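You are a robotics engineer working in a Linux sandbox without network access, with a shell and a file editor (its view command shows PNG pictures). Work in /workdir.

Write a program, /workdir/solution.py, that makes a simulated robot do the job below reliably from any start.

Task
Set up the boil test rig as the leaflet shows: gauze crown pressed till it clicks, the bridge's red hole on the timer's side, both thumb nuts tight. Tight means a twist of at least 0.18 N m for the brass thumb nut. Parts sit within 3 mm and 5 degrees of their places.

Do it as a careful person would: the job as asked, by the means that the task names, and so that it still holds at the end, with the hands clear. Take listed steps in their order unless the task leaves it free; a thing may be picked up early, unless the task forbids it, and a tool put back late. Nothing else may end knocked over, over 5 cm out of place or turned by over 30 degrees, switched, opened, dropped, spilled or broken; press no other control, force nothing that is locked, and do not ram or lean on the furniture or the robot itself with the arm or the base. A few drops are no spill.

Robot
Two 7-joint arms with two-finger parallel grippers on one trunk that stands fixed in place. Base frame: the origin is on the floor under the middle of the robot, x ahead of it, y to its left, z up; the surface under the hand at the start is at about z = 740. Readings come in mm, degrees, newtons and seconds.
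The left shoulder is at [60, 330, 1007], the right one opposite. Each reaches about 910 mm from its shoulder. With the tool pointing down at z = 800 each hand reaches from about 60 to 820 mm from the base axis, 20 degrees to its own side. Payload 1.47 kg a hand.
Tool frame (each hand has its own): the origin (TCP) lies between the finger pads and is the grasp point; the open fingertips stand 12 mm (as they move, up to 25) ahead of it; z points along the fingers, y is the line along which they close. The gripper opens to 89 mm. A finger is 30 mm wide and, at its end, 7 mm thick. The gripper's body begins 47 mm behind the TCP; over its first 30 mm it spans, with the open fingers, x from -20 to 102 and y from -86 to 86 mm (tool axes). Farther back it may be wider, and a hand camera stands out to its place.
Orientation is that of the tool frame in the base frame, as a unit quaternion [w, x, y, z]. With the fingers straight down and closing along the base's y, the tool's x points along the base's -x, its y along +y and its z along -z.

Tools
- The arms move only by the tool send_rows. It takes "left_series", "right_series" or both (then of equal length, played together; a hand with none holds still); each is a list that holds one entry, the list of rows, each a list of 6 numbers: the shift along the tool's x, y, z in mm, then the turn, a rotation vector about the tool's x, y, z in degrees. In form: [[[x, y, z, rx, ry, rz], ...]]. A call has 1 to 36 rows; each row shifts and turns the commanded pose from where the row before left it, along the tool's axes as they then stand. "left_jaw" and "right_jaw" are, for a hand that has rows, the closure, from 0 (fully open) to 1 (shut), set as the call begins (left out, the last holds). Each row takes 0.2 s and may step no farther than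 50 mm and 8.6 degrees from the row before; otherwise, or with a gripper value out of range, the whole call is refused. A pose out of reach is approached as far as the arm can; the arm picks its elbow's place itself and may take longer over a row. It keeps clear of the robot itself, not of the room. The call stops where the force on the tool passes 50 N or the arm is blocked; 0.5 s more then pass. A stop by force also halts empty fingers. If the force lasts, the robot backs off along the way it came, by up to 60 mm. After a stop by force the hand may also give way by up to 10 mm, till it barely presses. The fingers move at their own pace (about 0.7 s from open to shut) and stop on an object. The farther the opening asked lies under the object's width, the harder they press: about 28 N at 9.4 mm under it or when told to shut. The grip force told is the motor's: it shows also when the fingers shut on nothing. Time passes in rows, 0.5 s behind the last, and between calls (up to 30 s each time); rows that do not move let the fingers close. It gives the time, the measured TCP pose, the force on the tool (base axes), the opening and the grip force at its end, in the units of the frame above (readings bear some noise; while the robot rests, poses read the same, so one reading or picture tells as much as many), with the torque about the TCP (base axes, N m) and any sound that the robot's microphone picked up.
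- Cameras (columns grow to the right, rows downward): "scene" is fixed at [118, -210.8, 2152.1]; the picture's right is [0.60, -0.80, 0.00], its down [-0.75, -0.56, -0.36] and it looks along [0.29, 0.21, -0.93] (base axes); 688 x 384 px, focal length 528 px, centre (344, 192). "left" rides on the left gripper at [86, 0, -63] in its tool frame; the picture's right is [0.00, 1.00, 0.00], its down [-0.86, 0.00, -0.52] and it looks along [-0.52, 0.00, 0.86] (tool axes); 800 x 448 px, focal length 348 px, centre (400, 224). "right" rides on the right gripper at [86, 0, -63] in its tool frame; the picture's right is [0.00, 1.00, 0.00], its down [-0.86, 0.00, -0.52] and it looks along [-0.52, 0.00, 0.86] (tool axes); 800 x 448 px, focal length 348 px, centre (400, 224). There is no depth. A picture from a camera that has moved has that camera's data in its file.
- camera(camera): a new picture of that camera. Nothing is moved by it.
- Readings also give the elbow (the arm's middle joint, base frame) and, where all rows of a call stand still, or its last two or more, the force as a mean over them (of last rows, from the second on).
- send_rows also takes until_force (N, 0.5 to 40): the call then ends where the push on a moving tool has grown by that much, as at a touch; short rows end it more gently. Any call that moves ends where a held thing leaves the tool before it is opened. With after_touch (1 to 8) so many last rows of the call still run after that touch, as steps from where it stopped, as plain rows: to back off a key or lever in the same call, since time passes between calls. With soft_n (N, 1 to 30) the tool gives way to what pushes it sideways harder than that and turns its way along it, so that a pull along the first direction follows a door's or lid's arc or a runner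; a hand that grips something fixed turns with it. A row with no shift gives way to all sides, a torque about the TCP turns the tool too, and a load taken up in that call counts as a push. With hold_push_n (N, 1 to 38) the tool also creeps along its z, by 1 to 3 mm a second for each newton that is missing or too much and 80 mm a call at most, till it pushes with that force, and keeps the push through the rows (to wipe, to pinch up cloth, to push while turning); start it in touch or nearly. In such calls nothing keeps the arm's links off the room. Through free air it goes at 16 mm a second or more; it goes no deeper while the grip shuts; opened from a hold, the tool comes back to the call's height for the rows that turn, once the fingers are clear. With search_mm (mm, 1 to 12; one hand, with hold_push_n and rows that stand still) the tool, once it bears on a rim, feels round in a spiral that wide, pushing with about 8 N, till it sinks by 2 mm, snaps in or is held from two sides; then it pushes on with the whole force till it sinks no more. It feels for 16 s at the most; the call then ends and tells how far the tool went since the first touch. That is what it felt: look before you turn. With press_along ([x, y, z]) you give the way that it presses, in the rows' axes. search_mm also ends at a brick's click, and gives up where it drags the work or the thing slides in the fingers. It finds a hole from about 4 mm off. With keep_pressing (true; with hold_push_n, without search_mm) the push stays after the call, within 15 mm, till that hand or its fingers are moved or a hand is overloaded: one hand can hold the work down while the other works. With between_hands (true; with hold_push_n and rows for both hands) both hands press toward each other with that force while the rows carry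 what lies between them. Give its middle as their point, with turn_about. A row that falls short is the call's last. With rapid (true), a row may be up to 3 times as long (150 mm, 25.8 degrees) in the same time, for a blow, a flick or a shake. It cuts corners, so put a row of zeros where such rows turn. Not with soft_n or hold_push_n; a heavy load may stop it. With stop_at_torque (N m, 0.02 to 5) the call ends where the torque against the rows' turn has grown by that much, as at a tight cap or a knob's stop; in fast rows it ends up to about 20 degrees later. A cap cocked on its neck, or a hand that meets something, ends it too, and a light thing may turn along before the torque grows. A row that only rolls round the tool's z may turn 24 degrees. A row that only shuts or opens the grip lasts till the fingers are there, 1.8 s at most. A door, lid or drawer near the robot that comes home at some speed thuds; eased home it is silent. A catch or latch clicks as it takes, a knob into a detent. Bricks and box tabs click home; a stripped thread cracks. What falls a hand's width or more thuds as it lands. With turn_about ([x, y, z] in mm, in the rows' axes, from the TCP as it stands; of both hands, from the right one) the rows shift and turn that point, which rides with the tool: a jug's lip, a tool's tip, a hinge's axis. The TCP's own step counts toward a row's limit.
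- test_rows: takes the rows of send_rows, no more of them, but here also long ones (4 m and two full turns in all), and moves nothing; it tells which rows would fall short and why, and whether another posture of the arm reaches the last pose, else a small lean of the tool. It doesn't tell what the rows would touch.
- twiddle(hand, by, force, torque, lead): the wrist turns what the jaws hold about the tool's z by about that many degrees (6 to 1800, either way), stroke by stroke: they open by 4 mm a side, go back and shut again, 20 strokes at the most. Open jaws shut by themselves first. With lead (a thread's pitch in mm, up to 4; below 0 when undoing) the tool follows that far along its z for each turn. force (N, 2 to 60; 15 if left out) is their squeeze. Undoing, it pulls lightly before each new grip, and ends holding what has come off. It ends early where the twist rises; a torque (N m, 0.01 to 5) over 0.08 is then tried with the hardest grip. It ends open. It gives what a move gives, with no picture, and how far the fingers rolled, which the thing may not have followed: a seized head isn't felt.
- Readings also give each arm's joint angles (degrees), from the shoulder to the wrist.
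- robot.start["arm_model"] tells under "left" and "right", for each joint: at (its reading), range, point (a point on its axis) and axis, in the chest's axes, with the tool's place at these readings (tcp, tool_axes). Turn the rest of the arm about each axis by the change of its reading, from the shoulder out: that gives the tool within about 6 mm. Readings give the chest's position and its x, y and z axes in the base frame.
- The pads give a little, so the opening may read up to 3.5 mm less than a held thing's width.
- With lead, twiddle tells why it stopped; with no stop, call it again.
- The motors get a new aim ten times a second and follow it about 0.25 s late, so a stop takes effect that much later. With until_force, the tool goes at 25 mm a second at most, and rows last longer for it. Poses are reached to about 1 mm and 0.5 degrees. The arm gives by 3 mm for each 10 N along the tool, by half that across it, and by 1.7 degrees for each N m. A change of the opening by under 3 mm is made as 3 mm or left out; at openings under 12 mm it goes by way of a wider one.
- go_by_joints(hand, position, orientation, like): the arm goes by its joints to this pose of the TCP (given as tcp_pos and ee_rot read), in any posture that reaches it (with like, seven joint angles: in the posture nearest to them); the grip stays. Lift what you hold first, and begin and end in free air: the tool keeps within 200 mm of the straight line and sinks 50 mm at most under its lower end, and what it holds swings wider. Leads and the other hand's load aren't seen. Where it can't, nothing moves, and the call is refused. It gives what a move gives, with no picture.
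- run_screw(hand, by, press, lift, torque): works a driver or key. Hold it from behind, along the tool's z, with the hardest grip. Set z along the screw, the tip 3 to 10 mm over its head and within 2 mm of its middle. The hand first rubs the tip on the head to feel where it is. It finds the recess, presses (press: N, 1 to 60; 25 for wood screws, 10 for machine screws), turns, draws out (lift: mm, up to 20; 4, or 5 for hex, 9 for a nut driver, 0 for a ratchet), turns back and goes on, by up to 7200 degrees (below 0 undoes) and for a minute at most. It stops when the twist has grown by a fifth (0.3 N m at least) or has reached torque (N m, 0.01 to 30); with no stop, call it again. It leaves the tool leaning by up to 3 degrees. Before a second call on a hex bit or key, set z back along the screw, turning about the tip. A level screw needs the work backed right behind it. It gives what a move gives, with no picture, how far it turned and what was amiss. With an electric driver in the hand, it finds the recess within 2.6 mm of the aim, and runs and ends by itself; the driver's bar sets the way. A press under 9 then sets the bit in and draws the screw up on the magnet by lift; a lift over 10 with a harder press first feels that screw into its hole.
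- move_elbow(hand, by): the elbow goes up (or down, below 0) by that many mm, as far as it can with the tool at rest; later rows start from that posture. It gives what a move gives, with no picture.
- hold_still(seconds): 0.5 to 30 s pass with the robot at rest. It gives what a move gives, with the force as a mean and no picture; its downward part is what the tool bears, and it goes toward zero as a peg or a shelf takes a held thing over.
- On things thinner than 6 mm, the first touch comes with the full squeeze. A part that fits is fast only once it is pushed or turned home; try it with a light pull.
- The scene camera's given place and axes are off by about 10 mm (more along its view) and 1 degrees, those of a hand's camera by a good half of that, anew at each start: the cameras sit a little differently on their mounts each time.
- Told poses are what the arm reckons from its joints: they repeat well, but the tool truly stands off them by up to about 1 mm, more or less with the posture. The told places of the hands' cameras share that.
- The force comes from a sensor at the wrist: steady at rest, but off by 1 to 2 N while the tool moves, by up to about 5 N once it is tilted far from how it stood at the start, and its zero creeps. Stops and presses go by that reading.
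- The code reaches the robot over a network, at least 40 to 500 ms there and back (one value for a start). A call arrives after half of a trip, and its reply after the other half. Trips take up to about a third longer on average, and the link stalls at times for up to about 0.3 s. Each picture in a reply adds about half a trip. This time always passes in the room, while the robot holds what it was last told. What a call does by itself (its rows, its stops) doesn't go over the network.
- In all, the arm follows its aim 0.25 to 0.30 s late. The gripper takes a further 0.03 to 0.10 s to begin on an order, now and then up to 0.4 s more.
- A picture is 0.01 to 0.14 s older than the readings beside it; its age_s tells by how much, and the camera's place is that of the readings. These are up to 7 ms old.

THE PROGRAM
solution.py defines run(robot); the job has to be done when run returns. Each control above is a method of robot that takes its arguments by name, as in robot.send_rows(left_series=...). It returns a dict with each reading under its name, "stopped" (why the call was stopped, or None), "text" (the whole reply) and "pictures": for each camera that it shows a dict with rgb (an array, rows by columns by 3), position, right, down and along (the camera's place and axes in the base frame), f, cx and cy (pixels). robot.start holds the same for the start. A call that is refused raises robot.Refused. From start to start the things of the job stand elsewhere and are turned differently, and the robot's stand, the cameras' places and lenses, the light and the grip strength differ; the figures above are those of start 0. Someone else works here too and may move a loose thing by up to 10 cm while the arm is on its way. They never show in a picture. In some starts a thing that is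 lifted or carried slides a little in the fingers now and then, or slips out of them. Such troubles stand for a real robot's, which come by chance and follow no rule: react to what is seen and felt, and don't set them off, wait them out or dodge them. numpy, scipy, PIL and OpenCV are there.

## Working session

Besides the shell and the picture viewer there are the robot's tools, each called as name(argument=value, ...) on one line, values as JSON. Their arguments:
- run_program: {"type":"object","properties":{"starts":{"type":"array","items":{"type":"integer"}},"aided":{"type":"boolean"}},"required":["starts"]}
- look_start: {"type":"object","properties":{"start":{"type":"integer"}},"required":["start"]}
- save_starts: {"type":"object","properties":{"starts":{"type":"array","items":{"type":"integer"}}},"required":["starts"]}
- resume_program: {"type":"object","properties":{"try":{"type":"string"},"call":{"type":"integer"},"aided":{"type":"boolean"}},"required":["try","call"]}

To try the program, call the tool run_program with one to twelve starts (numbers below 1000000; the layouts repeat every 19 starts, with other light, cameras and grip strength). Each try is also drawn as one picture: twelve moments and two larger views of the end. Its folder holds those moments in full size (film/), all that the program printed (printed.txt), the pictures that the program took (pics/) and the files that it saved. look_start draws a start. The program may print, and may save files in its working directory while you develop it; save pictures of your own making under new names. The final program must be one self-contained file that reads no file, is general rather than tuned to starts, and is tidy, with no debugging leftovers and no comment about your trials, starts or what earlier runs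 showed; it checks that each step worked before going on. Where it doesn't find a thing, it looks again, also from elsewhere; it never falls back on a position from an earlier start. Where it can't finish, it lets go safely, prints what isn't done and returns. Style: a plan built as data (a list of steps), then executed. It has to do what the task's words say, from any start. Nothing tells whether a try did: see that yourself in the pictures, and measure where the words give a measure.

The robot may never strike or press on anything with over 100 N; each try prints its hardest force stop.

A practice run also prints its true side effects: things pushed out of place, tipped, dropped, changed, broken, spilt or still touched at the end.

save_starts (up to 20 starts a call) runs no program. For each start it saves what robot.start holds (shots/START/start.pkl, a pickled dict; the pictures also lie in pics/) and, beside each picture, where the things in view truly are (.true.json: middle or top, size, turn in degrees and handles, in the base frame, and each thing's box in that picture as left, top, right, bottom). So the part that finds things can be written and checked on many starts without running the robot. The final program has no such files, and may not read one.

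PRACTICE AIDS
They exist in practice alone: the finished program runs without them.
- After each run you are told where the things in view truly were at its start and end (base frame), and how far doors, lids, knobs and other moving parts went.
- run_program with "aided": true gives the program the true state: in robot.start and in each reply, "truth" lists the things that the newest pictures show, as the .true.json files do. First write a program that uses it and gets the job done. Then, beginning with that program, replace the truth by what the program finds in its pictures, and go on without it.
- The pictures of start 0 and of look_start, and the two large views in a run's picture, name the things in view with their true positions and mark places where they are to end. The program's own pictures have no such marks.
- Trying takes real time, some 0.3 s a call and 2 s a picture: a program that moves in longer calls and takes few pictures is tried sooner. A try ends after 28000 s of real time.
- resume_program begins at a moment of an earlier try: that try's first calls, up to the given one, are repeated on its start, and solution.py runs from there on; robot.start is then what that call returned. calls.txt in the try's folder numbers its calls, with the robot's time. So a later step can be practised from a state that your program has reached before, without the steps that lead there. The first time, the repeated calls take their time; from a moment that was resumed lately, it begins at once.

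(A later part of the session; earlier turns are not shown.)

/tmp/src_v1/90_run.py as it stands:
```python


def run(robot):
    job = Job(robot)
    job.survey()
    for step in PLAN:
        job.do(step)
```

```bash
cd /workdir; cat src/10_geometry.py src/25_models.py
```

```text
"""Sets up the boil test rig, part by part, in the order of the leaflet.

The hand cameras find each part by fitting a model of its edges to the pictures. Each step of PLAN
picks a grip that suits both where the part lies and where it goes, measures the part in the hand,
feels it into its seat and checks the result. Lengths are in mm, angles in degrees, poses are 4x4.
"""
from copy import copy
from dataclasses import dataclass
from functools import cached_property
from itertools import product

import cv2
import numpy as np
from scipy.optimize import least_squares
from scipy.spatial import cKDTree
from scipy.spatial.transform import Rotation

X, Y, Z = np.eye(3)


# ---------------------------------------------------------------- geometry

def unit(v):
    return v / np.maximum(np.linalg.norm(v, axis=-1, keepdims=True), 1e-9)


def spin(axis, degrees):
    """Rotation about an axis, by one angle or by each of many."""
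    k = np.cross(np.eye(3), unit(np.asarray(axis, float)))
    a = np.radians(np.asarray(degrees, float))[..., None, None]
    return np.eye(3) + np.sin(a) * k + (1 - np.cos(a)) * (k @ k)


def turn_by(vector):
    return Rotation.from_rotvec(vector, degrees=True).as_matrix()


def turn_of(R):
    return Rotation.from_matrix(R).as_rotvec(degrees=True)


def turn_onto(a, b):
    """The smallest rotation that takes direction a onto direction b."""
    axis = np.cross(a, b)
    return spin(axis if np.linalg.norm(axis) > 1e-6 else np.cross(a, [.6, .8, 0]), angle(a, b))


def angle(a, b):
    return np.degrees(np.arccos(np.clip(np.sum(unit(a) * unit(b), -1), -1, 1)))


def pose(R=np.eye(3), p=(0, 0, 0)):
    R, p = np.asarray(R, float), np.asarray(p, float)
    T = np.zeros(np.broadcast_shapes(R.shape[:-2], p.shape[:-1]) + (4, 4))
    T[..., :3, :3], T[..., :3, 3], T[..., 3, 3] = R, p, 1
    return T


def shift(p):
    return pose(p=p)


def swing(R, point):
    """The motion that turns by R about a point."""
    return pose(R, point - R @ point)


def inverse(T):
    return np.linalg.inv(T)


def carry(T, points):
    return np.asarray(points) @ T[:3, :3].T + T[:3, 3]


def blend(A, B, share):
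    """The pose that lies a share of the way from A to B."""
    turn = turn_of(B[:3, :3] @ A[:3, :3].T)
    return pose(turn_by(turn * share) @ A[:3, :3], A[:3, 3] + share * (B[:3, 3] - A[:3, 3]))


def apart(A, B):
    """Distance and angle between two poses."""
    return np.linalg.norm(A[:3, 3] - B[:3, 3]), np.linalg.norm(turn_of(A[:3, :3].T @ B[:3, :3]))


def spaced(a, b, gap):
    """Points from a to b, about a gap apart, that leave out the ends."""
    a, b = np.asarray(a, float), np.asarray(b, float)
    n = max(1, round(np.linalg.norm(b - a) / gap))
    return a + np.multiply.outer((np.arange(n) + .5) / n, b - a)


def scattered(rows, count):
    """Up to so many of the rows, whose points lie far apart; the first ones lie farthest."""
    picks, gap = [], np.linalg.norm(rows[:, :3] - rows[:, :3].sum(0) / max(len(rows), 1), axis=1) + 1e3
    for _ in range(min(count, len(rows))):
        picks.append(gap.argmax())
        gap = np.minimum(gap, np.linalg.norm(rows[:, :3] - rows[picks[-1], :3], axis=1))
    return rows[picks]


def thinned(points, gap):
    """One of the points from each cell of a grid."""
    return points[np.unique((points // gap) @ (1e6, 1e3, 1), return_index=True)[1]]


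def sphere(count):
    """Directions spread evenly all round."""
    z, a = spaced(-1, 1, 2 / count), np.arange(count) * np.pi * (3 - 5 ** .5)
    return np.c_[np.sqrt(1 - z * z) * np.cos(a), np.sqrt(1 - z * z) * np.sin(a), z]


BEARINGS = sphere(120)


def through_boxes(start, ray, boxes):
    """Whether each stretch from start to start + ray passes through one of the boxes."""
    ray = np.where(np.abs(ray) < 1e-9, 1e-9, ray)
    t = (boxes[:, :, None] - start) / ray
    return (np.maximum(t.min(1).max(-1), 0) < np.minimum(t.max(1).min(-1), 1)).any(0)


def outside_boxes(points, boxes):
    """Distance of each point from each box."""
    gaps = (np.maximum(np.maximum(boxes[:, :1, k] - p, p - boxes[:, 1:, k]), 0) for k, p in enumerate(points.T.copy()))
    return np.sqrt(sum(gap * gap for gap in gaps))


SOCKET_Y, RED_Y, FRAME_AT = 95.0, -47.0, (-53.0, -90.0)
BOARD_Z, BENCH_Z, BOARD = -10.0, -22.0, np.array([(-230.0, -380.0), (90.0, 380.0)])

# Colours against the board's wood, as logarithms of red / green, blue / green and brightness: middle, spread.
PAINTS = {
    "blue": ((-.55, .9, -.6), (.3, .3, 1.2)), "red": ((.8, .25, -.5), (.3, .2, 1.2)),
    "brown": ((.28, -.05, -.8), (.11, .22, .7)), "brass": ((.09, -.5, -.3), (.14, .25, 1.2)),
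    "yellow": ((.02, -.9, -.2), (.18, .4, 1.2)), "cream": ((-.11, .16, .25), (.05, .07, .5)),
    "steel": ((-.18, .32, .3), (.06, .09, .7)), "black": ((-.1, .2, -1.3), (.15, .2, .45)),
}


def plate_shape():
    """The base plate. Its frame is the rig's: z = 0 on its face, the timer's side towards -y."""
    s = Shape(gap=3, backdrop=True).frame(-74.6, -119.6, 74.6, 119.6, 0)
    s.block((-74.6, -119.6, -10), (74.6, 119.6, 0), "steel", edges=False)
    for r0, r1, h in ((30, 33.45, 3.35), (55.05, 57.05, 6.15), (62.25, 64.65, 6.15)):
        s.lathe((r1, 0), (r1, h), (r0, h), (r0, 0))
    for y in (SOCKET_Y, -SOCKET_Y):
        s.block((-11.1, y - 11.1, 0), (11.1, y + 11.1, 25.7), edges=False).frame(-7.2, y - 7.2, 7.2, y + 7.2, 25.8)
        s.cage((-11.1, y - 11.1, 0), (11.1, y + 11.1, 28))
    return s.well(FRAME_AT, (31.7, 45.7), 2.65, 0, 4.85)


def board_shape():
    """What is fixed to the board: the strips round the plate, the thermometers' rack and the posts' holders."""
    s = Shape(gap=3, backdrop=True).well((0, 0), (152, 242), 8, BOARD_Z, -2)
    s.block((-30, -355, BOARD_Z), (75, -325, 40))
    for y in (-255, -325):
        s.well((-85, y), (17, 17), 5.7, BOARD_Z, 10)
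    rim = Shape().frame(*BOARD.ravel(), BOARD_Z).edges[:, :3]
    return s.cover(rim, "").cover(rim + (BENCH_Z - BOARD_Z) * Z, "")


def leaflet_shape():
    """The card that leans behind the board; upright, with the printed side towards -x."""
    return Shape(gap=6).block((0, -210, 0), (2, 210, 297), "steel")


def stand_shape():
    s = Shape(gap=3)
    for z in np.linspace(.4, 62.5, 6):
        s.ring(35.55, z, thick=1.1)
    for x in (-16, 16):
        s.line((x, -32, 56.2), (x, 32, 56.2), thick=2)
    return s


def pot_shape():
    s = Shape().lathe((0, 0), (33.5, 0), (31.4, 51, 0), (31.6, 58.4), (28.8, 58.4), (28.8, 51, 0), (31, 3, 0))
    s.lathe((31, 3, 0), (0, 3), colour="steel")
    return s.line((32, 0, 44), (47.6, 0, 39), (47.6, 0, 25), (33, 0, 15), thick=2.6)


def screen_shape():
    s = Shape(gap=3, span=86.1).lathe((59.6, 0), (59.6, 84, 0)).ring(59.6, 84, thick=1.2)
    for out in spin(Z, [-s.span, s.span]) @ X:
        s.line(59.6 * out, 59.6 * out + 84 * Z, thick=1.0)
    for R in spin(Z, spaced(-s.span, s.span, 14.3)):
        hole = R @ spin(X, np.arange(0, 360, 45))
        s.edge(R @ (59.6, 0, 16) + hole @ (3.2 * Y), hole @ Z, thick=-1)
    return s


def post_shape():
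    return Shape().block((-6.8, -6.8, 0), (6.8, 6.8, 140), "black").lathe((4, 140, 0), (4, 157), (0, 157))


def bridge_shape():
    s = Shape().block((-14.9, -110, 0), (14.9, 110, 9.8))
    for y in (SOCKET_Y, -SOCKET_Y):
        s.ring(4.75, 9.8, (0, y))
    for y, colour in ((0, "blue"), (RED_Y, "red")):
        s.ring(11.7, 9.8, (0, y)).ring(2.4, 9.8, (0, y)).spot(4, 10, 9.8, colour, (0, y))
    return s


def thermometer_shape(length, colour):
    s = Shape().lathe((0, length - 11), (17, length - 11), (17, length - 1.2), (15.8, length, 0), colour=colour)
    s.lathe((15.8, length, 0), (14.1, length + .15), (0, length + .15), colour="steel")
    s.lathe((0, length - 16), (5.5, length - 16), (5.5, length - 11, 0))
    return s.line((0, 0, 3), (0, 0, length - 16), thick=3.4).lathe((0, 0), (1.7, 4, 0))


def timer_shape():
    s = Shape().block((-14.5, -21.5, .7), (14.5, 21.5, 17.5), "yellow").frame(-2.6, -17, 11.5, 17, 18)
    return s.ring(3.3, 18, (-9, 9.65)).ring(3.3, 18, (-9, -9.65))


SHAPES = {
    "plate": plate_shape(),
    "board": board_shape(),
    "leaflet": leaflet_shape(),
    "pad": Shape().lathe((0, 0), (28.4, 0), (28.9, 12), (25.5, 12), (25.5, 8.2), (0, 8.2), colour="cream"),
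    "cup": Shape().lathe((0, .3), (24.2, .3), (24.2, 16.3), (22.8, 16.3), (22.8, 1.5), (0, 1.5), colour="blue")
                  .ring(25.2, 10.5, thick=2),
    "wick": Shape().lathe((0, 0), (20, 0, 0), (21.5, 1.5), (21.5, 20.6), (0, 20.6), colour="black"),
    "crown": Shape().lathe((26.3, .4), (26.3, 16, 0)).lathe((26.3, 16), (15, 16), colour="brown")
                    .lathe((15, 16, 0), (0, 16)),
    "stand": stand_shape(),
    "pot": pot_shape(),
    "lid": Shape().lathe((0, 0), (28, 0), (28, 6, 0), (31.7, 6, 0), (31.7, 8), (7.8, 8, 0), colour="steel")
                  .lathe((7.8, 8), (8.5, 24.2), (5.5, 24.2), (4, 0, 0)),
    "screen": screen_shape(),
    "post": post_shape(),
    "bridge": bridge_shape(),
    "nut": Shape().lathe((4.5, 0, 0), (8, 0), (8, 5.9, 0), (15, 5.9), (14.6, 15), (4.5, 15), (4.5, 0, 0), colour="brass"),
    "blue": thermometer_shape(94, "blue"),
    "red": thermometer_shape(116, "red"),
    "timer": timer_shape(),
}


# How each thing can rest, as tilts about its y, and the turn about its z after which it looks the same (0: any).
RESTS = {
    "plate": ((0,), 360), "leaflet": ((30,), 360), "pad": ((0, 180), 0), "cup": ((0, 180, 90), 0),
    "wick": ((0, 90), 0), "crown": ((0, 180), 0), "stand": ((0, 180, 90), 180), "pot": ((0, 180, 90), 360),
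    "lid": ((0, 147), 0), "screen": ((0, 90, -90, 45), 360), "post": ((0, 90), 90), "bridge": ((0, 180), 360),
    "nut": ((0, 180, 90), 0), "blue": ((0, 90, 80, 180), 0), "red": ((0, 90, 82, 180), 0), "timer": ((0, 180, 90), 360),
}

# Turns after which a thing looks nearly the same.
TWINS = {
    "pot": pose(spin(Z, np.arange(0, 360, 6))), "stand": pose(spin(Z, np.arange(0, 180, 5))),
    "post": pose(spin(Z, np.arange(0, 90, 6))), "timer": pose(spin(Z, [0, 180])), "bridge": pose(spin(Z, [0, 180])),
    "screen": np.array([np.eye(4), swing(spin(X, 180), 42 * Z)]),
}


def ground(points):
    """Height of the bench, the board or the plate under points."""
    xy = points[..., :2]
    height = np.where(((xy > BOARD[0]) & (xy < BOARD[1])).all(-1), BOARD_Z, BENCH_Z)
    return np.where((np.abs(xy) < (75, 120)).all(-1), 0, height)


def finger_reach(width):
    """How far the fingertips stand ahead of the TCP; they swing on links."""
    return np.sqrt(55 ** 2 - (width / 2 - 9) ** 2) - 30


def gripper_boxes(width):
    """The hand as boxes in the tool frame; the first two are the pads."""
    h, t = width / 2, finger_reach(width)
    finger = np.array([((-15.5, h, t - 39), (15.5, h + 7, t)), ((-8, h + 6, t - 40), (8, h + 13, t - 9)),
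                       ((-15, h + 1, t - 52), (15, h + 20, t - 37)), ((-15, max(h - 12, 5), -52), (15, h + 29, t - 46)),
                       ((-8, 0, -90), (8, h + 40, t - 57)), ((-8, 0, -90), (8, min(h + 53, 86), t - 64))])
    other = np.sort(finger * (1, -1, 1), axis=1)
    body = [((-26, -52, -90), (31, 52, -46)), ((-39, -52, -160), (39, 52, -90)), ((-61, -20, -121), (-25, 20, -79)),
            ((68, -17, -98), (108, 17, -57)), ((30, -7, -128), (80, 7, -80)), ((-48, -48, -290), (48, 48, -150))]
    return np.vstack([np.stack([finger, other], 1).reshape(-1, 2, 3), body])
```

```bash
cd /workdir; cat src/40_arm.py src/45_grips.py
```

```text
# ---------------------------------------------------------------- arms

DOWN = np.diag([-1.0, 1.0, -1.0])    # fingers straight down, the camera on the robot's side
OPEN, LENS, GAZE = 88.9, np.array([86.0, 0, -63]), unit(np.array([-.52, 0, .86]))
APPROACH = 40.0                      # how far the hand comes and leaves along its fingers
PLATE_HEIGHT = 762.0                 # a first guess, till a hand has touched the plate
JOINT_LIMITS = np.array([(-80, -80, -30, 30, -110, 12, -168), (85, 100, 30, 160, 110, 160, 168)], float)


class Trouble(Exception):
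    """A step did not go as planned; it is tried again from what is then seen."""


def facing(yaw, pitch=0.0):
    return spin(Z, yaw) @ spin(Y, -np.asarray(pitch, float)) @ DOWN


def line(A, B, gap):
    """Poses from A to B, without A, no farther apart than a row may step."""
    distance, turn = apart(A, B)
    count = int(max(distance / gap, turn / 7.5)) + 1
    return [blend(A, B, (k + 1) / count) for k in range(count)]


class Arm:
    """One arm with its hand and camera. Poses are given in the rig's frame."""

    def __init__(self, robot, hand):
        self.robot, self.hand, self.side = robot, hand, 1 if hand == "left" else -1
        self.reply, self.rig = robot.start, shift(PLATE_HEIGHT * Z)
        self.camera = Camera(robot.start["pictures"][hand], self.rig @ self.tool)
        self.load = self.hold = None    # the thing in the hand, and its pose in the tool frame
        model = robot.start["arm_model"][hand]
        chest = pose(np.transpose(robot.start["chest axes"]), robot.start["chest position"])
        self.zero, self.pivots = np.array(model["at"]), carry(chest, model["point"])
        self.axes = unit(np.array(model["axis"]) @ chest[:3, :3].T)
        self.tip = chest @ pose(Rotation.from_matrix(np.transpose(model["tool_axes"])).as_matrix(), model["tcp"])

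    def reading(self, name):
        return np.array(self.reply[f"{self.hand}_{name}"])

    @property
    def tool(self):
        R = Rotation.from_quat(np.roll(self.reading("ee_rot"), -1)).as_matrix()
        return inverse(self.rig) @ pose(R, self.reading("tcp_pos"))

    @property
    def width(self):
        return float(self.reading("grip_width"))

    @property
    def gripping(self):
        return self.reading("grasp_force") > .5 and self.width > 1.5

    def forward(self, joints):
        """Tool poses for rows of joint angles, with a point on each joint's axis and its direction."""
        T, pivots, axes = np.tile(inverse(self.rig), (len(joints), 1, 1)), [], []
        for pivot, axis, angles in zip(self.pivots, self.axes, (joints - self.zero).T):
            pivots.append(T[:, :3, :3] @ pivot + T[:, :3, 3])
            axes.append(T[:, :3, :3] @ axis)
            T = T @ swing(spin(axis, angles), pivot)
        return T @ self.tip, np.stack(pivots, 1), np.stack(axes, 1)

    def solve(self, goals, rounds=14):
        """Joint angles with the elbow up that come closest to the goals, and how far they fall short."""
        reach, turn = (self.rig @ goals)[:, :2, 3] - self.pivots[0, :2], -(self.rig @ goals)[:, :2, 0]
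        bearing, yaw = (self.side * np.degrees(np.arctan2(v[:, 1], v[:, 0])) for v in (reach, turn))
        joints = np.tile([0.0, 25, 0, 95, 0, 70, 0], (len(goals), 1))
        joints[:, 0], joints[:, 6] = -bearing, (yaw - bearing) % 360 - 180
        for _ in range(rounds):
            T, pivots, axes = self.forward(joints)
            twist = Rotation.from_matrix(goals[:, :3, :3] @ T[:, :3, :3].swapaxes(1, 2)).as_rotvec()
            error = np.c_[goals[:, :3, 3] - T[:, :3, 3], 200 * twist]
            J = np.dstack([np.cross(axes, T[:, None, :3, 3] - pivots), 200 * axes])
            J[:, 2] = 0
            J[:, 3] *= (joints[:, 3:4] > JOINT_LIMITS[0, 3]) | ((J[:, 3] * error).sum(1, keepdims=True) > 0)
            step = np.degrees(np.linalg.solve(J @ J.swapaxes(1, 2) + 60 * np.eye(7), J @ error[..., None])[..., 0])
            joints += step / np.maximum(1, np.abs(step).max(1, keepdims=True) / 35)
            joints[:, 6] = (joints[:, 6] + 180) % 360 - 180
            joints[:, :6] = np.clip(joints[:, :6], *JOINT_LIMITS[:, :6])
        return joints, np.linalg.norm(error, axis=1)

    def nearest(self, goal):
        return self.forward(self.solve(goal[None], 30)[0])[0][0]

    def strain(self, goals):
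        """A cost of each goal that grows towards the joints' limits and the other arm; infinite out of reach."""
        if not len(goals):
            return np.zeros(0)
        joints, short = self.solve(goals)
        room = np.minimum(joints - JOINT_LIMITS[0], JOINT_LIMITS[1] - joints)
        across = np.maximum(-self.side * (self.rig @ goals)[:, 1, 3], 0)
        costs = 3 * np.exp(-np.abs(room[:, 3:]) / 10).sum(1) + (across / 140) ** 2
        return np.where((short < .5) & (room[:, 6] > 0) & (across < 280), costs, np.inf)

    def send(self, poses, width=None, **options):
        """Sends the tool through poses that are a row apart. Tells why it stopped, if it did."""
        if width is not None:
            options[f"{self.hand}_jaw"] = float(np.clip(1 - width / OPEN, 0, 1))
        for first in range(0, len(poses), 36):
            chain = np.array([self.tool, *poses[first:first + 36]])
            steps = inverse(chain[:-1]) @ chain[1:]
            rows = np.c_[steps[:, :3, 3], turn_of(steps[:, :3, :3])].round(3)
            self.reply = self.robot.send_rows(**{f"{self.hand}_series": [rows.tolist()]}, **options)
            if self.reply["stopped"]:
                break
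        return self.reply["stopped"]

    def move(self, goal, gap=25, **options):
        return self.send(line(self.tool, goal, gap), **options)

    def grip(self, width):
        self.send([self.tool], width)

    def fold(self, goal):
        """Goes by the joints into the posture with the elbow up, from whichever the arm is in."""
        T = self.rig @ goal
        self.reply = self.robot.go_by_joints(
            hand=self.hand, position=T[:3, 3].tolist(), like=self.solve(goal[None], 40)[0][0].tolist(),
            orientation=np.roll(Rotation.from_matrix(T[:3, :3]).as_quat(), 1).tolist())

    def view(self):
        picture = self.robot.camera(camera=self.hand)["pictures"][self.hand]
        return View(picture, self.camera, self.tool, self.width)

    def reframe(self, T, views):
        """Takes a pose as the rig's frame from now on; gives the views in it."""
        self.rig = self.rig @ T
        return [view.within(T) for view in views]


# ---------------------------------------------------------------- grips

SPREADS = (13, 10, 8, 6)    # how much wider than a thing the fingers may open round it


@dataclass
class Grips:
    """Ways to hold a thing: tool poses in its frame, its width there, and costs for any use and for seating it."""
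    poses: np.ndarray
    widths: np.ndarray
    costs: np.ndarray
    snags: np.ndarray


SLIGHT = (0, 4, -4, 8, -8, 14, -14, 22, -22, 32, -32, 45, -45)
ALL_ROUND = (*SLIGHT, 180, *(sign * pitch for pitch in range(60, 180, 15) for sign in (1, -1)))


def pinches(width, band, depths, places=((0, 0, 0),), pitches=ALL_ROUND, slides=(0,), snag=lambda pitch: 0):
    """Grips on a band of heights, at places (x, y, yaw); the fingertips reach so deep into the band."""
    rows = []
    for (x, y, yaw), pitch, depth, slide in product(places, pitches, depths, slides):
        R = facing(yaw, pitch)
        z = band[1] - depth / 2 if abs(pitch) <= 90 else band[0] + depth / 2
        tcp = (x, y, z) + R @ (slide, 0, max(depth / 2, 6 * abs(R[2, 0])) - finger_reach(width))
        if not slide or abs(R[2, 0]) > .3:
            rows.append((pose(R, tcp), width, .5 * depths.index(depth) + abs(slide) / 12, snag(pitch)))
    return rows


def round_about(yaws, radius=0.0):
    """Places round an axis, where the fingers close along the radius; the camera on either side."""
    return [(*(radius * spin(Z, yaw)[:2, 0]), yaw + turn) for yaw in yaws for turn in (90, -90)]


def thermometer_grips(length):
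    """Across the dial, best so that the camera sees the tip; only for shifting it, by the stem or the dial's faces."""
    rows = pinches(34, (length - 11, length), (10,), slides=(0, 8, -8), snag=lambda pitch: 9 * (-70 < pitch < -15))
    rows += [(T, width, 1.5, np.inf) for back in (34, 50) for T, width, *_ in
             pinches(3.4, (length - back - 5, length - back + 5), (10,), pitches=(90, -90))]
    for side, slide in product((1, -1), (0, 7, -7)):
        R = np.c_[side * Y, side * Z, X]
        rows.append((pose(R, (-7.5 - finger_reach(11), slide, length - 5.5)), 11, 1 + abs(slide) / 12, np.inf))
    return rows


def grips_on(name, rows):
    """A grip is better near the thing's middle, and for seating when that lies beyond the fingers in the picture."""
    poses, widths, costs, snags = (np.array(column, float) for column in zip(*rows))
    middles = middles_of(SHAPES[name], inverse(poses))
    pads = (poses @ shift(20 * Z))[:, :3, 3]
    levers = np.linalg.norm((pads - SHAPES[name].middle)[:, :2], axis=1)
    return Grips(poses, widths, costs + levers / 40, snags + np.maximum(middles[:, 0] - 10, 0) / 20)


GRIPS = {name: grips_on(name, rows) for name, rows in {
    "pad": pinches(57.8, (0, 12), (6.5, 5)),
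    "cup": pinches(52.4, (3, 16.3), (10, 8.5)),
    "wick": pinches(43, (0, 20.6), (8, 6.5), slides=(0, 8, -8)),
    "crown": pinches(52.6, (0, 16), (11, 8)),
    "stand": pinches(73, (0, 63), (28, 17), round_about(range(0, 91, 15))),
    "pot": pinches(62.6, (0, 58.4), (20, 13), round_about(range(45, 136, 15))),
    "lid": pinches(17, (9, 24.2), (12, 9), pitches=SLIGHT),
    "screen": pinches(3, (0, 84), (16, 11, 8), round_about(range(-70, 71, 20), 58.7)),
    "post": pinches(13.8, (0, 140), (34, 22)),
    "bridge": pinches(29.8, (0, 9.8), (7.5, 6), list(product((0,), (22, -22, 40, -40, 58, -58), (90, -90))), SLIGHT),
    "nut": pinches(29.6, (5.9, 15), (9, 7), pitches=(2, -2, *ALL_ROUND), snag=lambda pitch: (pitch / 2) ** 2),
    "blue": thermometer_grips(94),
    "red": thermometer_grips(116),
    "timer": pinches(29.6, (0, 18), (11, 8), round_about([0]), slides=(0, 9, -9))
             + pinches(43.6, (0, 18), (11, 8), round_about([90]), slides=(0, 9, -9)),
}.items()}


def clearance(tools, boxes, points, far):
    """How far the boxes of a hand keep from the points (up to far), and from the ground, at each tool pose."""
    corners = np.array([list(product(*box.T)) for box in boxes]).reshape(-1, 3)
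    world = corners @ tools[:, :3, :3].swapaxes(1, 2) + tools[:, None, :3, 3]
    points = points[((points > world.min((0, 1)) - far) & (points < world.max((0, 1)) + far)).all(1)]
    origin, cell = corners.min(0) - far - 16, 8.0
    near = np.zeros(((corners.max(0) + far + 24 - origin) // cell).astype(int), bool)
    for lo, hi in ((boxes + [[-far], [far]] - origin) // cell).astype(int):
        near[lo[0]:hi[0] + 1, lo[1]:hi[1] + 1, lo[2]:hi[2] + 1] = True
    back, gaps = inverse(tools @ shift(origin)).astype(np.float32), np.full(len(tools), far)
    points, boxes = points.T.astype(np.float32), (boxes - origin).astype(np.float32)
    for part in np.array_split(np.arange(len(tools)), len(tools) * points.shape[1] // 100000 + 1):
        local = back[part, :3, :3] @ points + back[part, :3, 3:]
        cells = (np.clip(local[:, k] / cell, 0, size - 1).astype(np.int32) for k, size in enumerate(near.shape))
        owner, index = np.nonzero(near[tuple(cells)])
        np.minimum.at(gaps, part[owner], outside_boxes(local[owner, :, index], boxes).min(0))
    return gaps, (world[..., 2] - ground(world)).min(1)


def approaching(width):
    """The room that the hand takes when it comes along its fingers."""
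    return gripper_boxes(min(width, OPEN)) - [APPROACH * Z, 0 * Z]


def opening(tool, width, obstacles):
    """The opening round a thing that leaves the most room both inside and outside the fingers."""
    def margin(spread):
        return min(spread / 2, clearance(tool[None], approaching(width + spread), obstacles, 8.0)[0][0] + spread / 100)
    return min(width + max(SPREADS, key=margin), OPEN)


def turns_of(name):
    """Turns about its z that leave a thing as it is."""
    return pose(spin(Z, np.arange(0, 360, RESTS[name][1] or 15)))


def handling(arm, name, T, grips, obstacles, rise):
    """What each grip costs on a thing at T that has to rise or sink there, and the best tool pose for it."""
    tools = T @ turns_of(name) @ grips.poses[:, None]
    lean = angle(tools[..., :3, 2], -Z)
    costs = np.where(lean < 66, (lean / 30) ** 2, np.inf)
    for lift in (0, rise):
        alive = np.isfinite(costs)
        costs[alive] += arm.strain(shift(lift * Z) @ tools[alive]) / 2
    own = carry(T, SHAPES[name].skin[::len(SHAPES[name].skin) // 500 + 1])
    for width in np.unique(grips.widths):
        shut, opened = gripper_boxes(width), approaching(width + min(SPREADS))
        tests = ((opened, obstacles, 0), (shut[2:], own, 0), (opened, own, 0), (shut, obstacles, 0),
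                 (shut, obstacles, min(rise, 40) / 2), (shut, obstacles, min(rise, 40)))
        for boxes, points, lift in tests:
            alive = np.isfinite(costs) & (grips.widths == width)[:, None]
            if alive.any():
                gap, height = clearance(shift(lift * Z) @ tools[alive], boxes, points, 8.0)
                tight = (points is obstacles) * ((1 - gap / 8) ** 2 + np.exp(-height / 2))
                costs[alive] += np.where(np.minimum(gap, height) > .8, tight, np.inf)
    return costs.min(1), tools[np.arange(len(tools)), costs.argmin(1)]
```

```bash
cd /workdir; cat src/50_bench.py
```

```text
# ---------------------------------------------------------------- the bench: what lies where, and ways over it

LOOSE = ("bridge", "post", "post", "timer", "nut", "nut", "cup", "wick", "crown", "lid", "pad", "blue", "red",
         "pot", "stand", "screen", "screen")
THERMOMETERS = ("blue", "red")
AREA, WIDE_AREA = ((-300, -470), (180, 470)), ((-400, -580), (240, 580))
SURE = .32    # the belief from which a thing counts as found
# For the left hand; the right one mirrors them. Lookouts: place in the base frame, yaw, pitch.
LOOKOUTS = (((400, 230, 1080), 20, -8), ((480, 80, 1080), 0, -8), ((480, 330, 1080), 0, 0))
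PARKING = ((300, 540, 1050), 70, 0)
# Views of the board: point looked at, yaw, pitch.
OVERVIEWS = (((-170, 330), 30, -20), ((20, 300), 30, -10), ((-10, 280), 100, -15), ((-180, 200), 180, -20),
             ((-20, 230), 265, -15))


@dataclass(eq=False)
class Thing:
    name: str
    pose: np.ndarray
    loose: bool = True    # it has yet to go into the rig
    fast: bool = False    # it is clicked or screwed on

    @property
    def shape(self):
        return SHAPES[self.name]

    @property
    def middle(self):
        return middles_of(self.shape, self.pose)


def aimed(point, distance, R):
    """Tool poses from which the camera looks at a point."""
    return pose(R, point - R @ (LENS + distance * GAZE))


class Bench:
    """The robot's knowledge of the things, with the ways to look at them and to move among them."""

    def __init__(self, robot):
        self.arms = [Arm(robot, "right"), Arm(robot, "left")]
        self.things = []

    def scene(self, *but):
        return [(thing.shape, thing.pose) for thing in self.things if thing not in but]

    def obstacles(self, *but):
        points = np.vstack([np.zeros((0, 3))] + [carry(T, shape.skin) for shape, T in self.scene(*but)])
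        points = points[points[:, 2] > ground(points) + .1]
        return thinned(points[np.argsort(-points[:, 2])], 3.5)

    def room(self, arm, tools, width):
        """How far the hand and its load keep from everything else at each tool pose."""
        points = thinned(self.obstacles(arm.load), 8)
        gaps = np.minimum(*clearance(tools, gripper_boxes(width), points, 30.0))
        if arm.load:
            held = tools @ arm.hold
            hull = arm.load.shape.hull @ held[:, :3, :3].swapaxes(1, 2) + held[:, None, :3, 3]
            beside = cKDTree(points).query(hull, distance_upper_bound=30)[0]
            gaps = np.minimum(gaps, np.minimum(beside, hull[..., 2] - ground(hull)).min(1))
        return gaps

    def station(self, arm, place, yaw, pitch):
        return inverse(arm.rig) @ pose(facing(arm.side * yaw, pitch), np.multiply(place, (1, arm.side, 1)))

    def park(self, arm):
        goal = self.station(arm, *PARKING)
        if apart(arm.tool, goal)[0] > 10:
            self.swing_to(arm, goal)

    def travel(self, arm, goal, width=None):
        """Takes a hand to a pose, with the other one out of its way."""
        self.park(self.arms[arm is self.arms[0]])
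        self.swing_to(arm, goal, width)

    def swing_to(self, arm, goal, width=None):
        """Up as far as needed, over by evenly turning joints, and down."""
        start, ways = arm.tool, []
        for height in np.arange(min(start[2, 3], goal[2, 3]), max(start[2, 3], goal[2, 3], 360), 20):
            ends = np.array([shift(max(height - T[2, 3], 0) * Z) @ T for T in (start, goal)])
            joints = arm.solve(ends, 30)[0]
            ways.append((self.room(arm, arm.forward(np.linspace(*joints, 40))[0], max(arm.width, width or 0)).min(), joints))
            if ways[-1][0] > 20:
                break
        joints = max(ways, key=lambda way: way[0])[1]
        dense = arm.forward(np.linspace(*joints, 11))[0]
        rows = int(10 * (np.array([apart(*pair) for pair in zip(dense, dense[1:])]) / (42, 7)).max()) + 2
        over = arm.forward(np.linspace(*joints, rows))[0]
        path = line(start, over[0], 30) + [over[0]] if apart(start, over[0])[0] > 3 else []
        path += list(over[1:])
        path += [over[-1]] + line(over[-1], goal, 30) if apart(over[-1], goal)[0] > 3 else [goal]
        stopped = arm.send(path, width)
        if stopped or max(apart(arm.tool, goal)) > 6:
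            raise Trouble(stopped or f"the {arm.hand} hand did not get where it was sent")

    def glance(self, arm, tool):
        """A view from a pose, or from as near to it as the arm reaches."""
        self.travel(arm, arm.nearest(tool), OPEN)
        return arm.view()

    def find_plate(self, arm):
        """Moves an arm's idea of the rig's frame to where its camera sees the plate."""
        spots = spots_in((450, -250, 0), (850, 250, 1), 10) * (1, 1, 0) + PLATE_HEIGHT * Z
        poses = pose(spin(Z, np.arange(-24, 25, 6))[:, None], spots).reshape(-1, 4, 4)
        for lookout in LOOKOUTS:
            view = self.glance(arm, self.station(arm, *lookout))
            T, belief = Search("plate", [view]).best([inverse(arm.rig) @ poses], False)
            if belief > .25:
                return arm.reframe(pose(spin(Z, turn_of(T[:3, :3])[2]), T[:3, 3] * (1, 1, 0)), [view])
        raise Trouble("the base plate is not to be seen")

    def calibrate(self, arm):
        """Learns the camera's mount and the plate's pose from views all round it and one light touch."""
        plate, views = SHAPES["plate"], self.find_plate(arm)
        board = spots_in((*BOARD[0], BOARD_Z - 1), (*BOARD[1], BOARD_Z + 1))
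        board = board[views[0].sees(board, ()) & (ground(board) == BOARD_Z)]
        arm.camera.wood = np.median(sample(views[0].rgb, views[0].project(board)[0]), 0)
        views += [self.glance(arm, pose(facing(arm.side * yaw), 190 * Z)) for yaw in (0, 85, 170, 255)]
        sightings = [Search("plate", [view]).near(np.eye(4), False)[0] for view in views]
        views = arm.reframe(calibrate(views, sightings), views)
        views += [self.glance(arm, pose(facing(arm.side * yaw), 85 * Z)) for yaw in (255, 170, 85, 0)]
        over = arm.nearest(pose(DOWN, 45 * Z))
        arm.move(over, width=0)
        if not arm.move(shift(-35 * Z) @ over, 3, until_force=3):
            raise Trouble("the plate is not where it was seen")
        height = carry(arm.tool, [(x, 0, finger_reach(0)) for x in (-11, 11)])[:, 2].min()
        arm.move(shift(45 * Z) @ over)
        for reaches, face in (((8, 5, 3, 2), height), ((3, 2, 1.5), 0)):
            sightings = [fit(plate, np.eye(4), [view], (), reaches, (4, .6)) for view in views]
            views = arm.reframe(calibrate(views, sightings, face), views)
        if support(plate, np.eye(4), views)[0] < .3:
            raise Trouble("the camera does not show the plate clearly")
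        return views[:5]

    def overview(self, arm):
        return [self.glance(arm, aimed((x, arm.side * y, BOARD_Z), 350, facing(arm.side * yaw, pitch)))
                for (x, y), yaw, pitch in OVERVIEWS]

    def survey(self):
        """Finds the rig, the leaflet and all the parts."""
        high, views = [], []
        for arm in self.arms:
            arm.fold(self.station(arm, *LOOKOUTS[0]))
        for arm in self.arms:
            high += self.calibrate(arm)
            views += self.overview(arm)
        self.things = [Thing("plate", np.eye(4), False), Thing("board", np.eye(4), False)]
        feet = spots_in((100, -120, BENCH_Z - 1), (260, 120, BENCH_Z + 1))
        cards = pose(spin(Z, np.arange(-30, 31, 2))[:, None] @ spin(Y, 30), feet).reshape(-1, 4, 4)
        self.things.append(Thing("leaflet", Search("leaflet", high, self.scene()).best([cards], False)[0], False))
        doubted = []
        for name in LOOSE:
            tilts = RESTS[name][0] if name in (*THERMOMETERS, "screen") else (0,)
            T, belief = Search(name, views, self.scene()).best(guesses(name, spots_in(*AREA), tilts))
            self.things.append(Thing(name, T))
            doubted += self.things[-1:] * bool(belief < SURE)
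        for thing in doubted:
            self.locate(thing)

    def review(self):
        """Looks over the whole board again, and for each loose thing that is not where it was."""
        views = [view for arm in self.arms for view in self.overview(arm)]
        for thing in self.things:
            if thing.loose and Search(thing.name, views, self.scene(thing)).near(thing.pose)[1] < SURE:
                self.locate(thing)

    def look_round(self, arm, thing, count, distances=(150, 200, 260)):
        """Views of a thing from different sides, where little hides it; the hand stays higher than it."""
        R = facing(*np.array(list(product(range(0, 360, 20), (-20, -5, 12, 28)))).T)
        tools = np.vstack([aimed(thing.middle, distance + thing.shape.radius, R) for distance in distances])
        costs = arm.strain(tools) / 2 + np.repeat(distances, len(R)) / 110
        points = carry(thing.pose, thing.shape.hull[:24])
        usable = np.isfinite(costs) & (tools[:, 2, 3] > points[:, 2].max() + 30)
        if not usable.any():
            return []
        tools, costs = tools[usable], costs[usable] + np.where(self.room(arm, tools[usable], OPEN) > 22, 0, np.inf)
        eyes = tools[:, :3, :3] @ LENS + tools[:, :3, 3]
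        near = [(shape, inverse(T)) for shape, T in self.scene(thing)
                if np.linalg.norm(middles_of(shape, T) - thing.middle) < shape.radius + 120]
        for k in np.flatnonzero(np.isfinite(costs)):
            costs[k] += 4 * np.any([shape.hides(carry(back, points), carry(back, eyes[k])) for shape, back in near], 0).mean()
        views = []
        while len(views) < count and np.isfinite(costs).any():
            k = np.argmin(costs + angle(tools[:, :3, 0], arm.tool[:3, 0]) / 200)
            views.append(self.glance(arm, tools[k]))
            costs += 4 * np.exp(-(angle(eyes - thing.middle, eyes[k] - thing.middle) / 30) ** 2)
        return views

    def arm_for(self, thing):
        return self.arms[int(thing.middle[1] + self.arms[0].rig[1, 3] > 0)]

    def examine(self, thing, views):
        """The best pose close to where a thing is thought to be, and the belief in it."""
        if not views:
            return thing.pose, 0
        search, middle = Search(thing.name, views, self.scene(thing)), thing.middle[:2]
        resting = guesses(thing.name, spots_in(middle - 20, middle + 20, 5), RESTS[thing.name][0])
        return max(search.near(thing.pose), search.best(resting, gap=5), key=lambda pair: pair[1])

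    def locate(self, thing):
        """Takes a close look at a loose thing; if it is gone, looks around there and then all over."""
        home, views, spots = thing.middle[:2], [], spots_in(*WIDE_AREA)
        for reach in (0, 150, 250, 1000, 1000):
            if reach == 150:
                views += self.look_round(self.arm_for(thing), thing, 3, (290, 340))
            elif reach == 250:
                views += [view for arm in self.arms for view in self.overview(arm)]
            if reach:
                around = spots[np.linalg.norm(spots - home, axis=1) < reach]
                thing.pose = Search(thing.name, views, self.scene(thing)).best(guesses(thing.name, around, RESTS[thing.name][0]))[0]
            close = self.look_round(self.arm_for(thing), thing, 3)
            T, belief = self.examine(thing, close)
            if belief > SURE:
                thing.pose = T
                return True
            views += close
        return False
```

```bash
cd /workdir; cat src/60_job.py src/90_run.py
```

```text
# ---------------------------------------------------------------- the job

@dataclass(frozen=True)
class Step:
    text: str
    part: str
    seat: tuple          # x, y, z and yaw of the part in the rig's frame
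    host: str            # the thing by which the seat is found
    entry: float         # how far above its seat the part first meets something
    drop: float = 0.0    # how far above its seat it may be let go
    finish: str = ""     # what makes it fast

    @property
    def pose(self):
        return pose(spin(Z, self.seat[3]), self.seat[:3])


PLAN = [
    Step("heat pad in the inner ring", "pad", (0, 0, 0, 0), "plate", 3.4),
    Step("burner cup on the pad", "cup", (0, 0, 8, 0), "pad", 4),
    Step("wick in the cup", "wick", (0, 0, 9.5, 0), "cup", 15, drop=4),
    Step("gauze crown clicked onto the cup", "crown", (0, 0, 19.5, 0), "cup", 11, drop=2, finish="press"),
    Step("mesh stand round the burner", "stand", (0, 0, 0, 0), "plate", 36),
    Step("pot on the stand", "pot", (0, 0, 57.2, 0), "stand", 6),
    Step("lid on the pot", "lid", (0, 0, 109.6, 0), "pot", 6),
    Step("far windscreen in the groove", "screen", (0, 0, 0, 0), "plate", 6.2, drop=1),
    Step("near windscreen in the groove", "screen", (0, 0, 0, 180), "plate", 6.2, drop=1),
    Step("left post in its socket", "post", (0, SOCKET_Y, 0, 0), "plate", 28, drop=2),
    Step("right post in its socket", "post", (0, -SOCKET_Y, 0, 0), "plate", 28, drop=2),
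    Step("bridge on the posts, red hole on the timer's side", "bridge", (0, 0, 140, 0), "plate", 18, drop=1),
    Step("left thumb nut tight", "nut", (0, SOCKET_Y, 150, 0), "bridge", 8, drop=7, finish="tighten"),
    Step("right thumb nut tight", "nut", (0, -SOCKET_Y, 150, 0), "bridge", 8, drop=7, finish="tighten"),
    Step("blue thermometer in the blue hole", "blue", (0, 0, 72, 0), "bridge", 78, drop=8),
    Step("red thermometer in the red hole", "red", (0, RED_Y, 50, 0), "bridge", 100, drop=8),
    Step("timer in its frame", "timer", (*FRAME_AT, 0, 0), "plate", 5, drop=1),
]
TOLERANCE = (3.0, 5.0)
TRIES, HOVER, TOUCH = 8, 22.0, 3.0
EASY, DETOUR = 9.0, 3.0    # the cost above which laying a part down on the way is weighed, and what that adds
SQUEEZE = {"wick": 6.5}    # how far under its width a soft thing is gripped
NUT_TWIST, NUT_LEAD = .26, 1.25
# Sideways offsets for a part that does not go in; more of them along the camera's view, where it measures worse.
NUDGES = ((0, 0), (0, 0), (1.7, 0), (-1.7, 0), (0, 1.4), (0, -1.4), (3.6, 0), (-3.6, 0))
# How a thing may slide between the fingers, in the tool frame.
SLIDES = np.array([shift((x, 0, z)) @ swing(spin(Y, turn), 18 * Z)
                   for x, z, turn in product(range(-12, 13, 2), range(-6, 17, 2), range(-30, 31, 3))])


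@dataclass
class Move:
    """One carry: a hand takes a thing at one tool pose and lets it go at another."""
    cost: float
    arm: Arm
    thing: Thing
    width: float
    take: np.ndarray
    leave: np.ndarray
    seats: bool


def rise_of(thing):
    """How far a thing has to go straight up before it is free."""
    if thing.name in THERMOMETERS and thing.pose[2, 2] > .9:
        return 60.0 if thing.pose[2, 3] < 30 else 165 - thing.pose[2, 3]
    return 45.0 if thing.name in ("post", "stand") else 30.0


def nearest_alike(name, seat, T):
    """Of the poses in which a thing fills a seat, the one nearest to T."""
    if RESTS[name][1]:
        return min(seat @ turns_of(name), key=lambda U: apart(U, T)[1])
    return pose(turn_onto(T[:3, 2], seat[:3, 2]) @ T[:3, :3], seat[:3, 3])


def sits(thing, step, above=0.0):
    """Whether a thing is in its seat, or up to so far above it."""
    seat = nearest_alike(thing.name, step.pose, thing.pose)
    off = thing.middle - middles_of(thing.shape, seat)
    off[2] -= np.clip(off[2], 0, above)
    return np.linalg.norm(off) < TOLERANCE[0] and apart(seat, thing.pose)[1] < TOLERANCE[1]


class Job(Bench):
    def options(self, thing, T, rise):
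        """For each hand, the costs and tool poses of the grips on a thing at T."""
        obstacles = self.obstacles(thing)
        return [handling(arm, thing.name, T, GRIPS[thing.name], obstacles, rise) for arm in self.arms]

    def link(self, thing, here, there, seats):
        """The best carry between two sets of options."""
        grips = GRIPS[thing.name]
        costs = np.array([a[0] + b[0] for a, b in zip(here, there)]) + grips.costs + (grips.snags if seats else 0)
        hand, k = np.unravel_index(costs.argmin(), costs.shape)
        return Move(costs[hand, k], self.arms[hand], thing, grips.widths[k], here[hand][1][k], there[hand][1][k], seats)

    def ends(self, thing, step):
        return (self.options(thing, thing.pose, rise_of(thing)),
                self.options(thing, shift(step.drop * Z) @ step.pose, step.entry + HOVER))

    def stages(self, thing):
        """Poses in which a thing can be laid down: on the freest spot of each third of the board, turned every way."""
        shape, spots, poses = thing.shape, np.c_[spots_in(*BOARD, 20), np.zeros(16 * 38)], []
        others = cKDTree(self.obstacles(thing)[:, :2])
        tilts = (90,) if thing.name in THERMOMETERS else (0, 90) if thing.pose[2, 2] < -.5 else (0,)
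        for tilt in tilts:
            for R in spin(Z, np.arange(0, 360 if tilt else RESTS[thing.name][1] or 1, 45)) @ spin(Y, tilt):
                laid = settle(shape, pose(R, spots - R @ shape.middle))
                hull = shape.hull @ R.T + laid[:, None, :3, 3]
                room = np.minimum(others.query(hull[..., :2])[0], 20 + 2 * np.minimum(
                    hull[..., :2] - BOARD[0], BOARD[1] - hull[..., :2]).min(-1)).min(1)
                merit = np.where((room > 25) & (ground(hull) == BOARD_Z).all(1), np.minimum(room, 70), -np.inf)
                merit -= np.linalg.norm(spots - thing.middle, axis=1) / 40
                for third in (spots[:, 1] < -130, np.abs(spots[:, 1]) < 130, spots[:, 1] > 130):
                    k = np.flatnonzero(third)[merit[third].argmax()]
                    poses += [laid[k]] * bool(np.isfinite(merit[k]))
        return poses

    def plan(self, thing, step):
        """The next carry: into the seat, or to a free spot from which a better grip gets it there."""
        here, there = self.ends(thing, step)
        best = self.link(thing, here, there, True)
        for T in self.stages(thing) if best.cost > EASY else ():
            between = self.options(thing, T, 30)
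            first, rest = self.link(thing, here, between, False), self.link(thing, between, there, True).cost
            first.cost += DETOUR + (min(rest, 50) if T[2, 2] > thing.pose[2, 2] + .5 else rest)
            best = min(best, first, key=lambda move: move.cost)
        if not np.isfinite(best.cost):
            raise Trouble(f"no hand can get at the {thing.name}")
        return best

    def take(self, move):
        """Grips a thing and lifts it clear."""
        arm, thing, scene = move.arm, move.thing, self.scene(move.thing)
        wide, planned = opening(move.take, move.width, self.obstacles(thing)), inverse(move.take) @ thing.pose
        before = move.take @ shift(-APPROACH * Z)
        self.travel(arm, before, wide)
        views = [arm.view()]
        seen = fit(thing.shape, thing.pose, views, scene, (4, 3, 2, 1.5), (1, 1, .1, .03, .03, .03))
        if support(thing.shape, seen, views, scene)[0] < .25 or apart(seen, thing.pose)[0] > 3.5:
            raise Trouble(f"the {thing.name} does not show where it was")
        take = seen @ inverse(planned)
        arm.send(line(arm.tool, take @ shift(-APPROACH * .8 * Z), 5) + line(take @ shift(-APPROACH * .8 * Z), take, 5), until_force=5)
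        if apart(arm.tool, take)[0] < 3:
            arm.grip(move.width - SQUEEZE.get(thing.name, 10))
        if not arm.gripping or not move.width - 7 < arm.width < move.width + 4:
            arm.grip(wide)
            arm.move(before)
            raise Trouble(f"the fingers did not get round the {thing.name}")
        found = inverse(arm.tool) @ seen
        arm.load, arm.hold = thing, shift((found - planned)[:3, 3] * (1, 0, 1)) @ planned
        self.inspect(arm, fresh=True)
        if arm.move(shift(rise_of(thing) * Z) @ arm.tool, 5, until_force=12):
            raise Trouble(f"the {thing.name} did not come up")
        self.inspect(arm)

    def inspect(self, arm, fresh=False):
        """Measures how the load sits in the hand, just after it is gripped or when it may have slid."""
        view, shape = arm.view(), arm.load.shape
        views, scene = [view.within(arm.tool)], [(s, inverse(arm.tool) @ T) for s, T in self.scene(arm.load)]
        search, slid = Search(arm.load.name, views), SLIDES @ arm.hold

        def refit(T, slack):
            return fit(shape, T, views, scene, (4, 3, 2, 1.5), slack, pivot=18 * Z)

        holds = [refit(arm.hold, (.7, .2, .2, .4, .5, .7)) if fresh else arm.hold]
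        holds += [refit(T, (2, .2, 2, .4, 3, .7)) for T in (arm.hold, *search.leaders(slid, search.rate(slid, 1), 4, 4))]
        shares = np.array([support(shape, T, views, scene)[0] for T in holds])
        arm.hold = holds[np.argmax(shares + (.1, .04, 0, 0, 0, 0))]
        if not arm.gripping or shares.max() < .15:
            raise Trouble(f"the {arm.load.name} is not in the hand as it should be")
        return view

    def aim(self, arm, goal):
        """The tool pose that puts the load at a goal."""
        return nearest_alike(arm.load.name, goal, arm.tool @ arm.hold) @ inverse(arm.hold)

    def seat_of(self, step, view, arm):
        """A step's seat, from where its host shows in a view."""
        host = next(thing for thing in self.things if thing.name == step.host)
        scene = self.scene(host, arm.load) + [(arm.load.shape, arm.tool @ arm.hold)]
        seen = fit(host.shape, host.pose, [view], scene, (3, 2, 1.5), (.3, .3, .01, .003, .003, .05))
        x, y, z = step.seat[:3]
        return pose(step.pose[:3, :3], (*(seen[:2, 3] + seen[:2, :2] @ (x, y)), z))

    def lower(self, arm, tool, entry):
        """Lowers the load straight onto a tool pose till it touches; tells how far above that it stopped."""
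        top = shift((entry + 4) * Z) @ tool
        arm.send(line(arm.tool, top, 5) + line(top, shift(-3.5 * Z) @ tool, 3), until_force=TOUCH)
        if not arm.gripping:
            raise Trouble(f"the {arm.load.name} slipped out of the fingers")
        return arm.tool[2, 3] - tool[2, 3]

    def release(self, arm, width):
        thing = arm.load
        thing.pose, arm.load = arm.tool @ arm.hold, None
        arm.grip(opening(arm.tool, width, self.obstacles(thing)))
        arm.move(arm.tool @ shift(-APPROACH * Z), 10)

    def lay(self, arm, tool, width):
        """Lays the load down on a free spot."""
        self.travel(arm, shift(35 * Z) @ tool)
        self.lower(arm, shift(-6 * Z) @ tool, 30)
        self.release(arm, width)

    def insert(self, move, step):
        """Feels the load into its seat; if it stops high, lifts it, measures again and tries a little aside."""
        arm, hover = move.arm, shift((step.entry + HOVER) * Z)
        self.travel(arm, hover @ move.leave)
        for along, across in NUDGES:
            seat = self.seat_of(step, self.inspect(arm), arm)
            side = unit(arm.tool[:3, 1] * (1, 1, 0))
            tool = shift(along * np.cross(side, Z) + across * side) @ self.aim(arm, seat)
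            if apart(tool, move.leave)[1] > 12 or not np.isfinite(arm.strain(tool[None])[0]):
                raise Trouble(f"the {step.part} has slid too far in the fingers")
            if self.lower(arm, tool, step.entry) < step.drop + 2.2:
                return
            arm.move(hover @ tool, 10)
        raise Trouble(f"the {step.part} does not go into its seat")

    def over(self, thing, step, width):
        """Brings an empty hand over a part in its seat; gives the arm and the tool pose for gripping it."""
        there = self.options(thing, nearest_alike(thing.name, shift(step.drop * Z) @ step.pose, thing.pose), APPROACH)
        move = self.link(thing, there, there, True)
        if not np.isfinite(move.cost):
            raise Trouble(f"no hand can get at the {thing.name}")
        self.travel(move.arm, move.take @ shift(-APPROACH * Z), width)
        return move.arm, move.take

    def press(self, thing, step):
        """Presses on the crown's rim with both fingertips, harder and harder, till it clicks."""
        arm, width = self.over(thing, step, 36)[0], 36
        R = turn_onto(arm.tool[:3, 2], -Z) @ arm.tool[:3, :3]
        top = pose(R, (*thing.pose[:2, 3], step.seat[2] + 16 + finger_reach(width)))
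        arm.move(shift(12 * Z) @ top)
        arm.move(shift(-2 * Z) @ top, 2, until_force=TOUCH)
        for force in (14, 20, 27, 36):
            if not thing.fast:
                arm.send([arm.tool] * 8, hold_push_n=force)
                thing.fast = "heard: snap" in arm.reply["text"] or "heard: click" in arm.reply["text"]
        arm.move(shift(APPROACH * Z) @ top, 10)
        if not thing.fast:
            raise Trouble("the crown did not click")

    def tighten(self, thing, step):
        """Runs a nut down its stud, a few strokes at a time so that the hand stays over it, till it is tight."""
        arm = next((arm for arm in self.arms if arm.load), None)
        if arm:
            start, thing.pose, arm.load = arm.tool, arm.tool @ arm.hold, None
        else:
            arm, start = self.over(thing, step, 44)
            start = shift((thing.pose[2, 3] - step.seat[2] - step.drop) * Z) @ start
            arm.move(start, 5, until_force=TOUCH)
        lowest = start[2, 3] - (thing.pose[2, 3] - step.seat[2])
        for _ in range(8):
            arm.reply = arm.robot.twiddle(hand=arm.hand, by=600, torque=NUT_TWIST, lead=NUT_LEAD)
            thing.fast = bool(arm.reply["stopped"])
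            if thing.fast:
                break
            arm.move(pose(start[:3, :3], (*start[:2, 3], max(arm.tool[2, 3], lowest))))
        arm.move(arm.tool @ shift(-APPROACH * Z), 10)
        if not thing.fast:
            raise Trouble("the nut does not get tight")

    def check(self, arm, thing, step):
        """Looks from two sides whether a part sits in its seat."""
        views, scene = self.look_round(arm, thing, 2), self.scene(thing)
        fits = [fit(thing.shape, T, views, scene, (4, 3, 2, 1.5), (1, 1))
                for T in (nearest_alike(thing.name, step.pose, thing.pose), thing.pose)]
        share, thing.pose = max(((support(thing.shape, T, views, scene)[0], T) for T in fits), key=lambda pair: pair[0])
        if share < .28 or not sits(thing, step):
            raise Trouble(f"the {thing.name} does not show in its seat")

    def recover(self):
        """Empties the hands after a trouble: what is still held is laid down, what fell is looked for below."""
        for arm in self.arms:
            thing = arm.load
            if thing and arm.gripping:
                grip, obstacles = Grips(inverse(arm.hold)[None], np.array([arm.width]), 0, 0), self.obstacles(thing)
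                ways = [handling(arm, thing.name, T, grip, obstacles, 30) for T in self.stages(thing)]
                cost, tool = min(((costs[0], tools[0]) for costs, tools in ways), key=lambda way: way[0], default=(np.inf, None))
                if not np.isfinite(cost):
                    tool = self.anywhere(arm)
                self.lay(arm, tool, arm.width)
            elif thing:
                thing.pose, arm.load = settle(thing.shape, arm.tool @ arm.hold), None

    def anywhere(self, arm):
        """The tool pose that lays the load down as it is held, on the nearest free spot."""
        held, thing = arm.tool @ arm.hold, arm.load
        spots = np.c_[spots_in(*BOARD, 30), np.zeros(11 * 25)]
        laid = settle(thing.shape, shift(spots - middles_of(thing.shape, held)) @ held)
        tools = laid @ inverse(arm.hold)
        free = cKDTree(self.obstacles(thing)[:, :2]).query(spots[:, :2])[0]
        return tools[np.argmax(np.minimum(free, 120) - 10 * arm.strain(tools) - 200 * (ground(spots) != BOARD_Z))]

    def attempt(self, thing, step):
        """One try at a step. Tells whether it is done; the part may have been shifted to a better place instead."""
        arm = self.arm_for(thing)
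        if not thing.fast:
            if not self.locate(thing):
                raise Trouble(f"the {thing.name} is not to be found")
            if not sits(thing, step, step.drop * bool(step.finish)):
                move = self.plan(thing, step)
                arm = move.arm
                self.take(move)
                if not move.seats:
                    self.lay(arm, move.leave, move.width)
                    return False
                self.insert(move, step)
                if step.finish != "tighten":
                    self.release(arm, move.width)
            if step.finish:
                getattr(self, step.finish)(thing, step)
        self.check(arm, thing, step)
        thing.loose = False
        return True

    def do(self, step):
        alike = [thing for thing in self.things if thing.name == step.part and thing.loose]
        thing = min(alike, key=lambda thing: len(alike) > 1 and self.link(thing, *self.ends(thing, step), True).cost)
        troubles = 0
        for _ in range(TRIES):
            try:
                self.recover()
                if troubles == 3:
                    self.review()
                if self.attempt(thing, step):
                    return
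            except (Trouble, self.arms[0].robot.Refused) as trouble:
                troubles += 1
                print(f"{step.text}: {trouble}")
        raise Trouble("it failed too often")


def run(robot):
    job, todo = Job(robot), list(PLAN)
    try:
        job.survey()
        while todo:
            job.do(todo[0])
            print("Done:", todo.pop(0).text)
    except (Trouble, robot.Refused) as trouble:
        print(f"Gave up: {trouble}. Not done:", "; ".join(step.text for step in todo))
    try:
        job.recover()
        for arm in job.arms:
            job.park(arm)
    except (Trouble, robot.Refused) as trouble:
        print(f"The hands could not be cleared: {trouble}")
```

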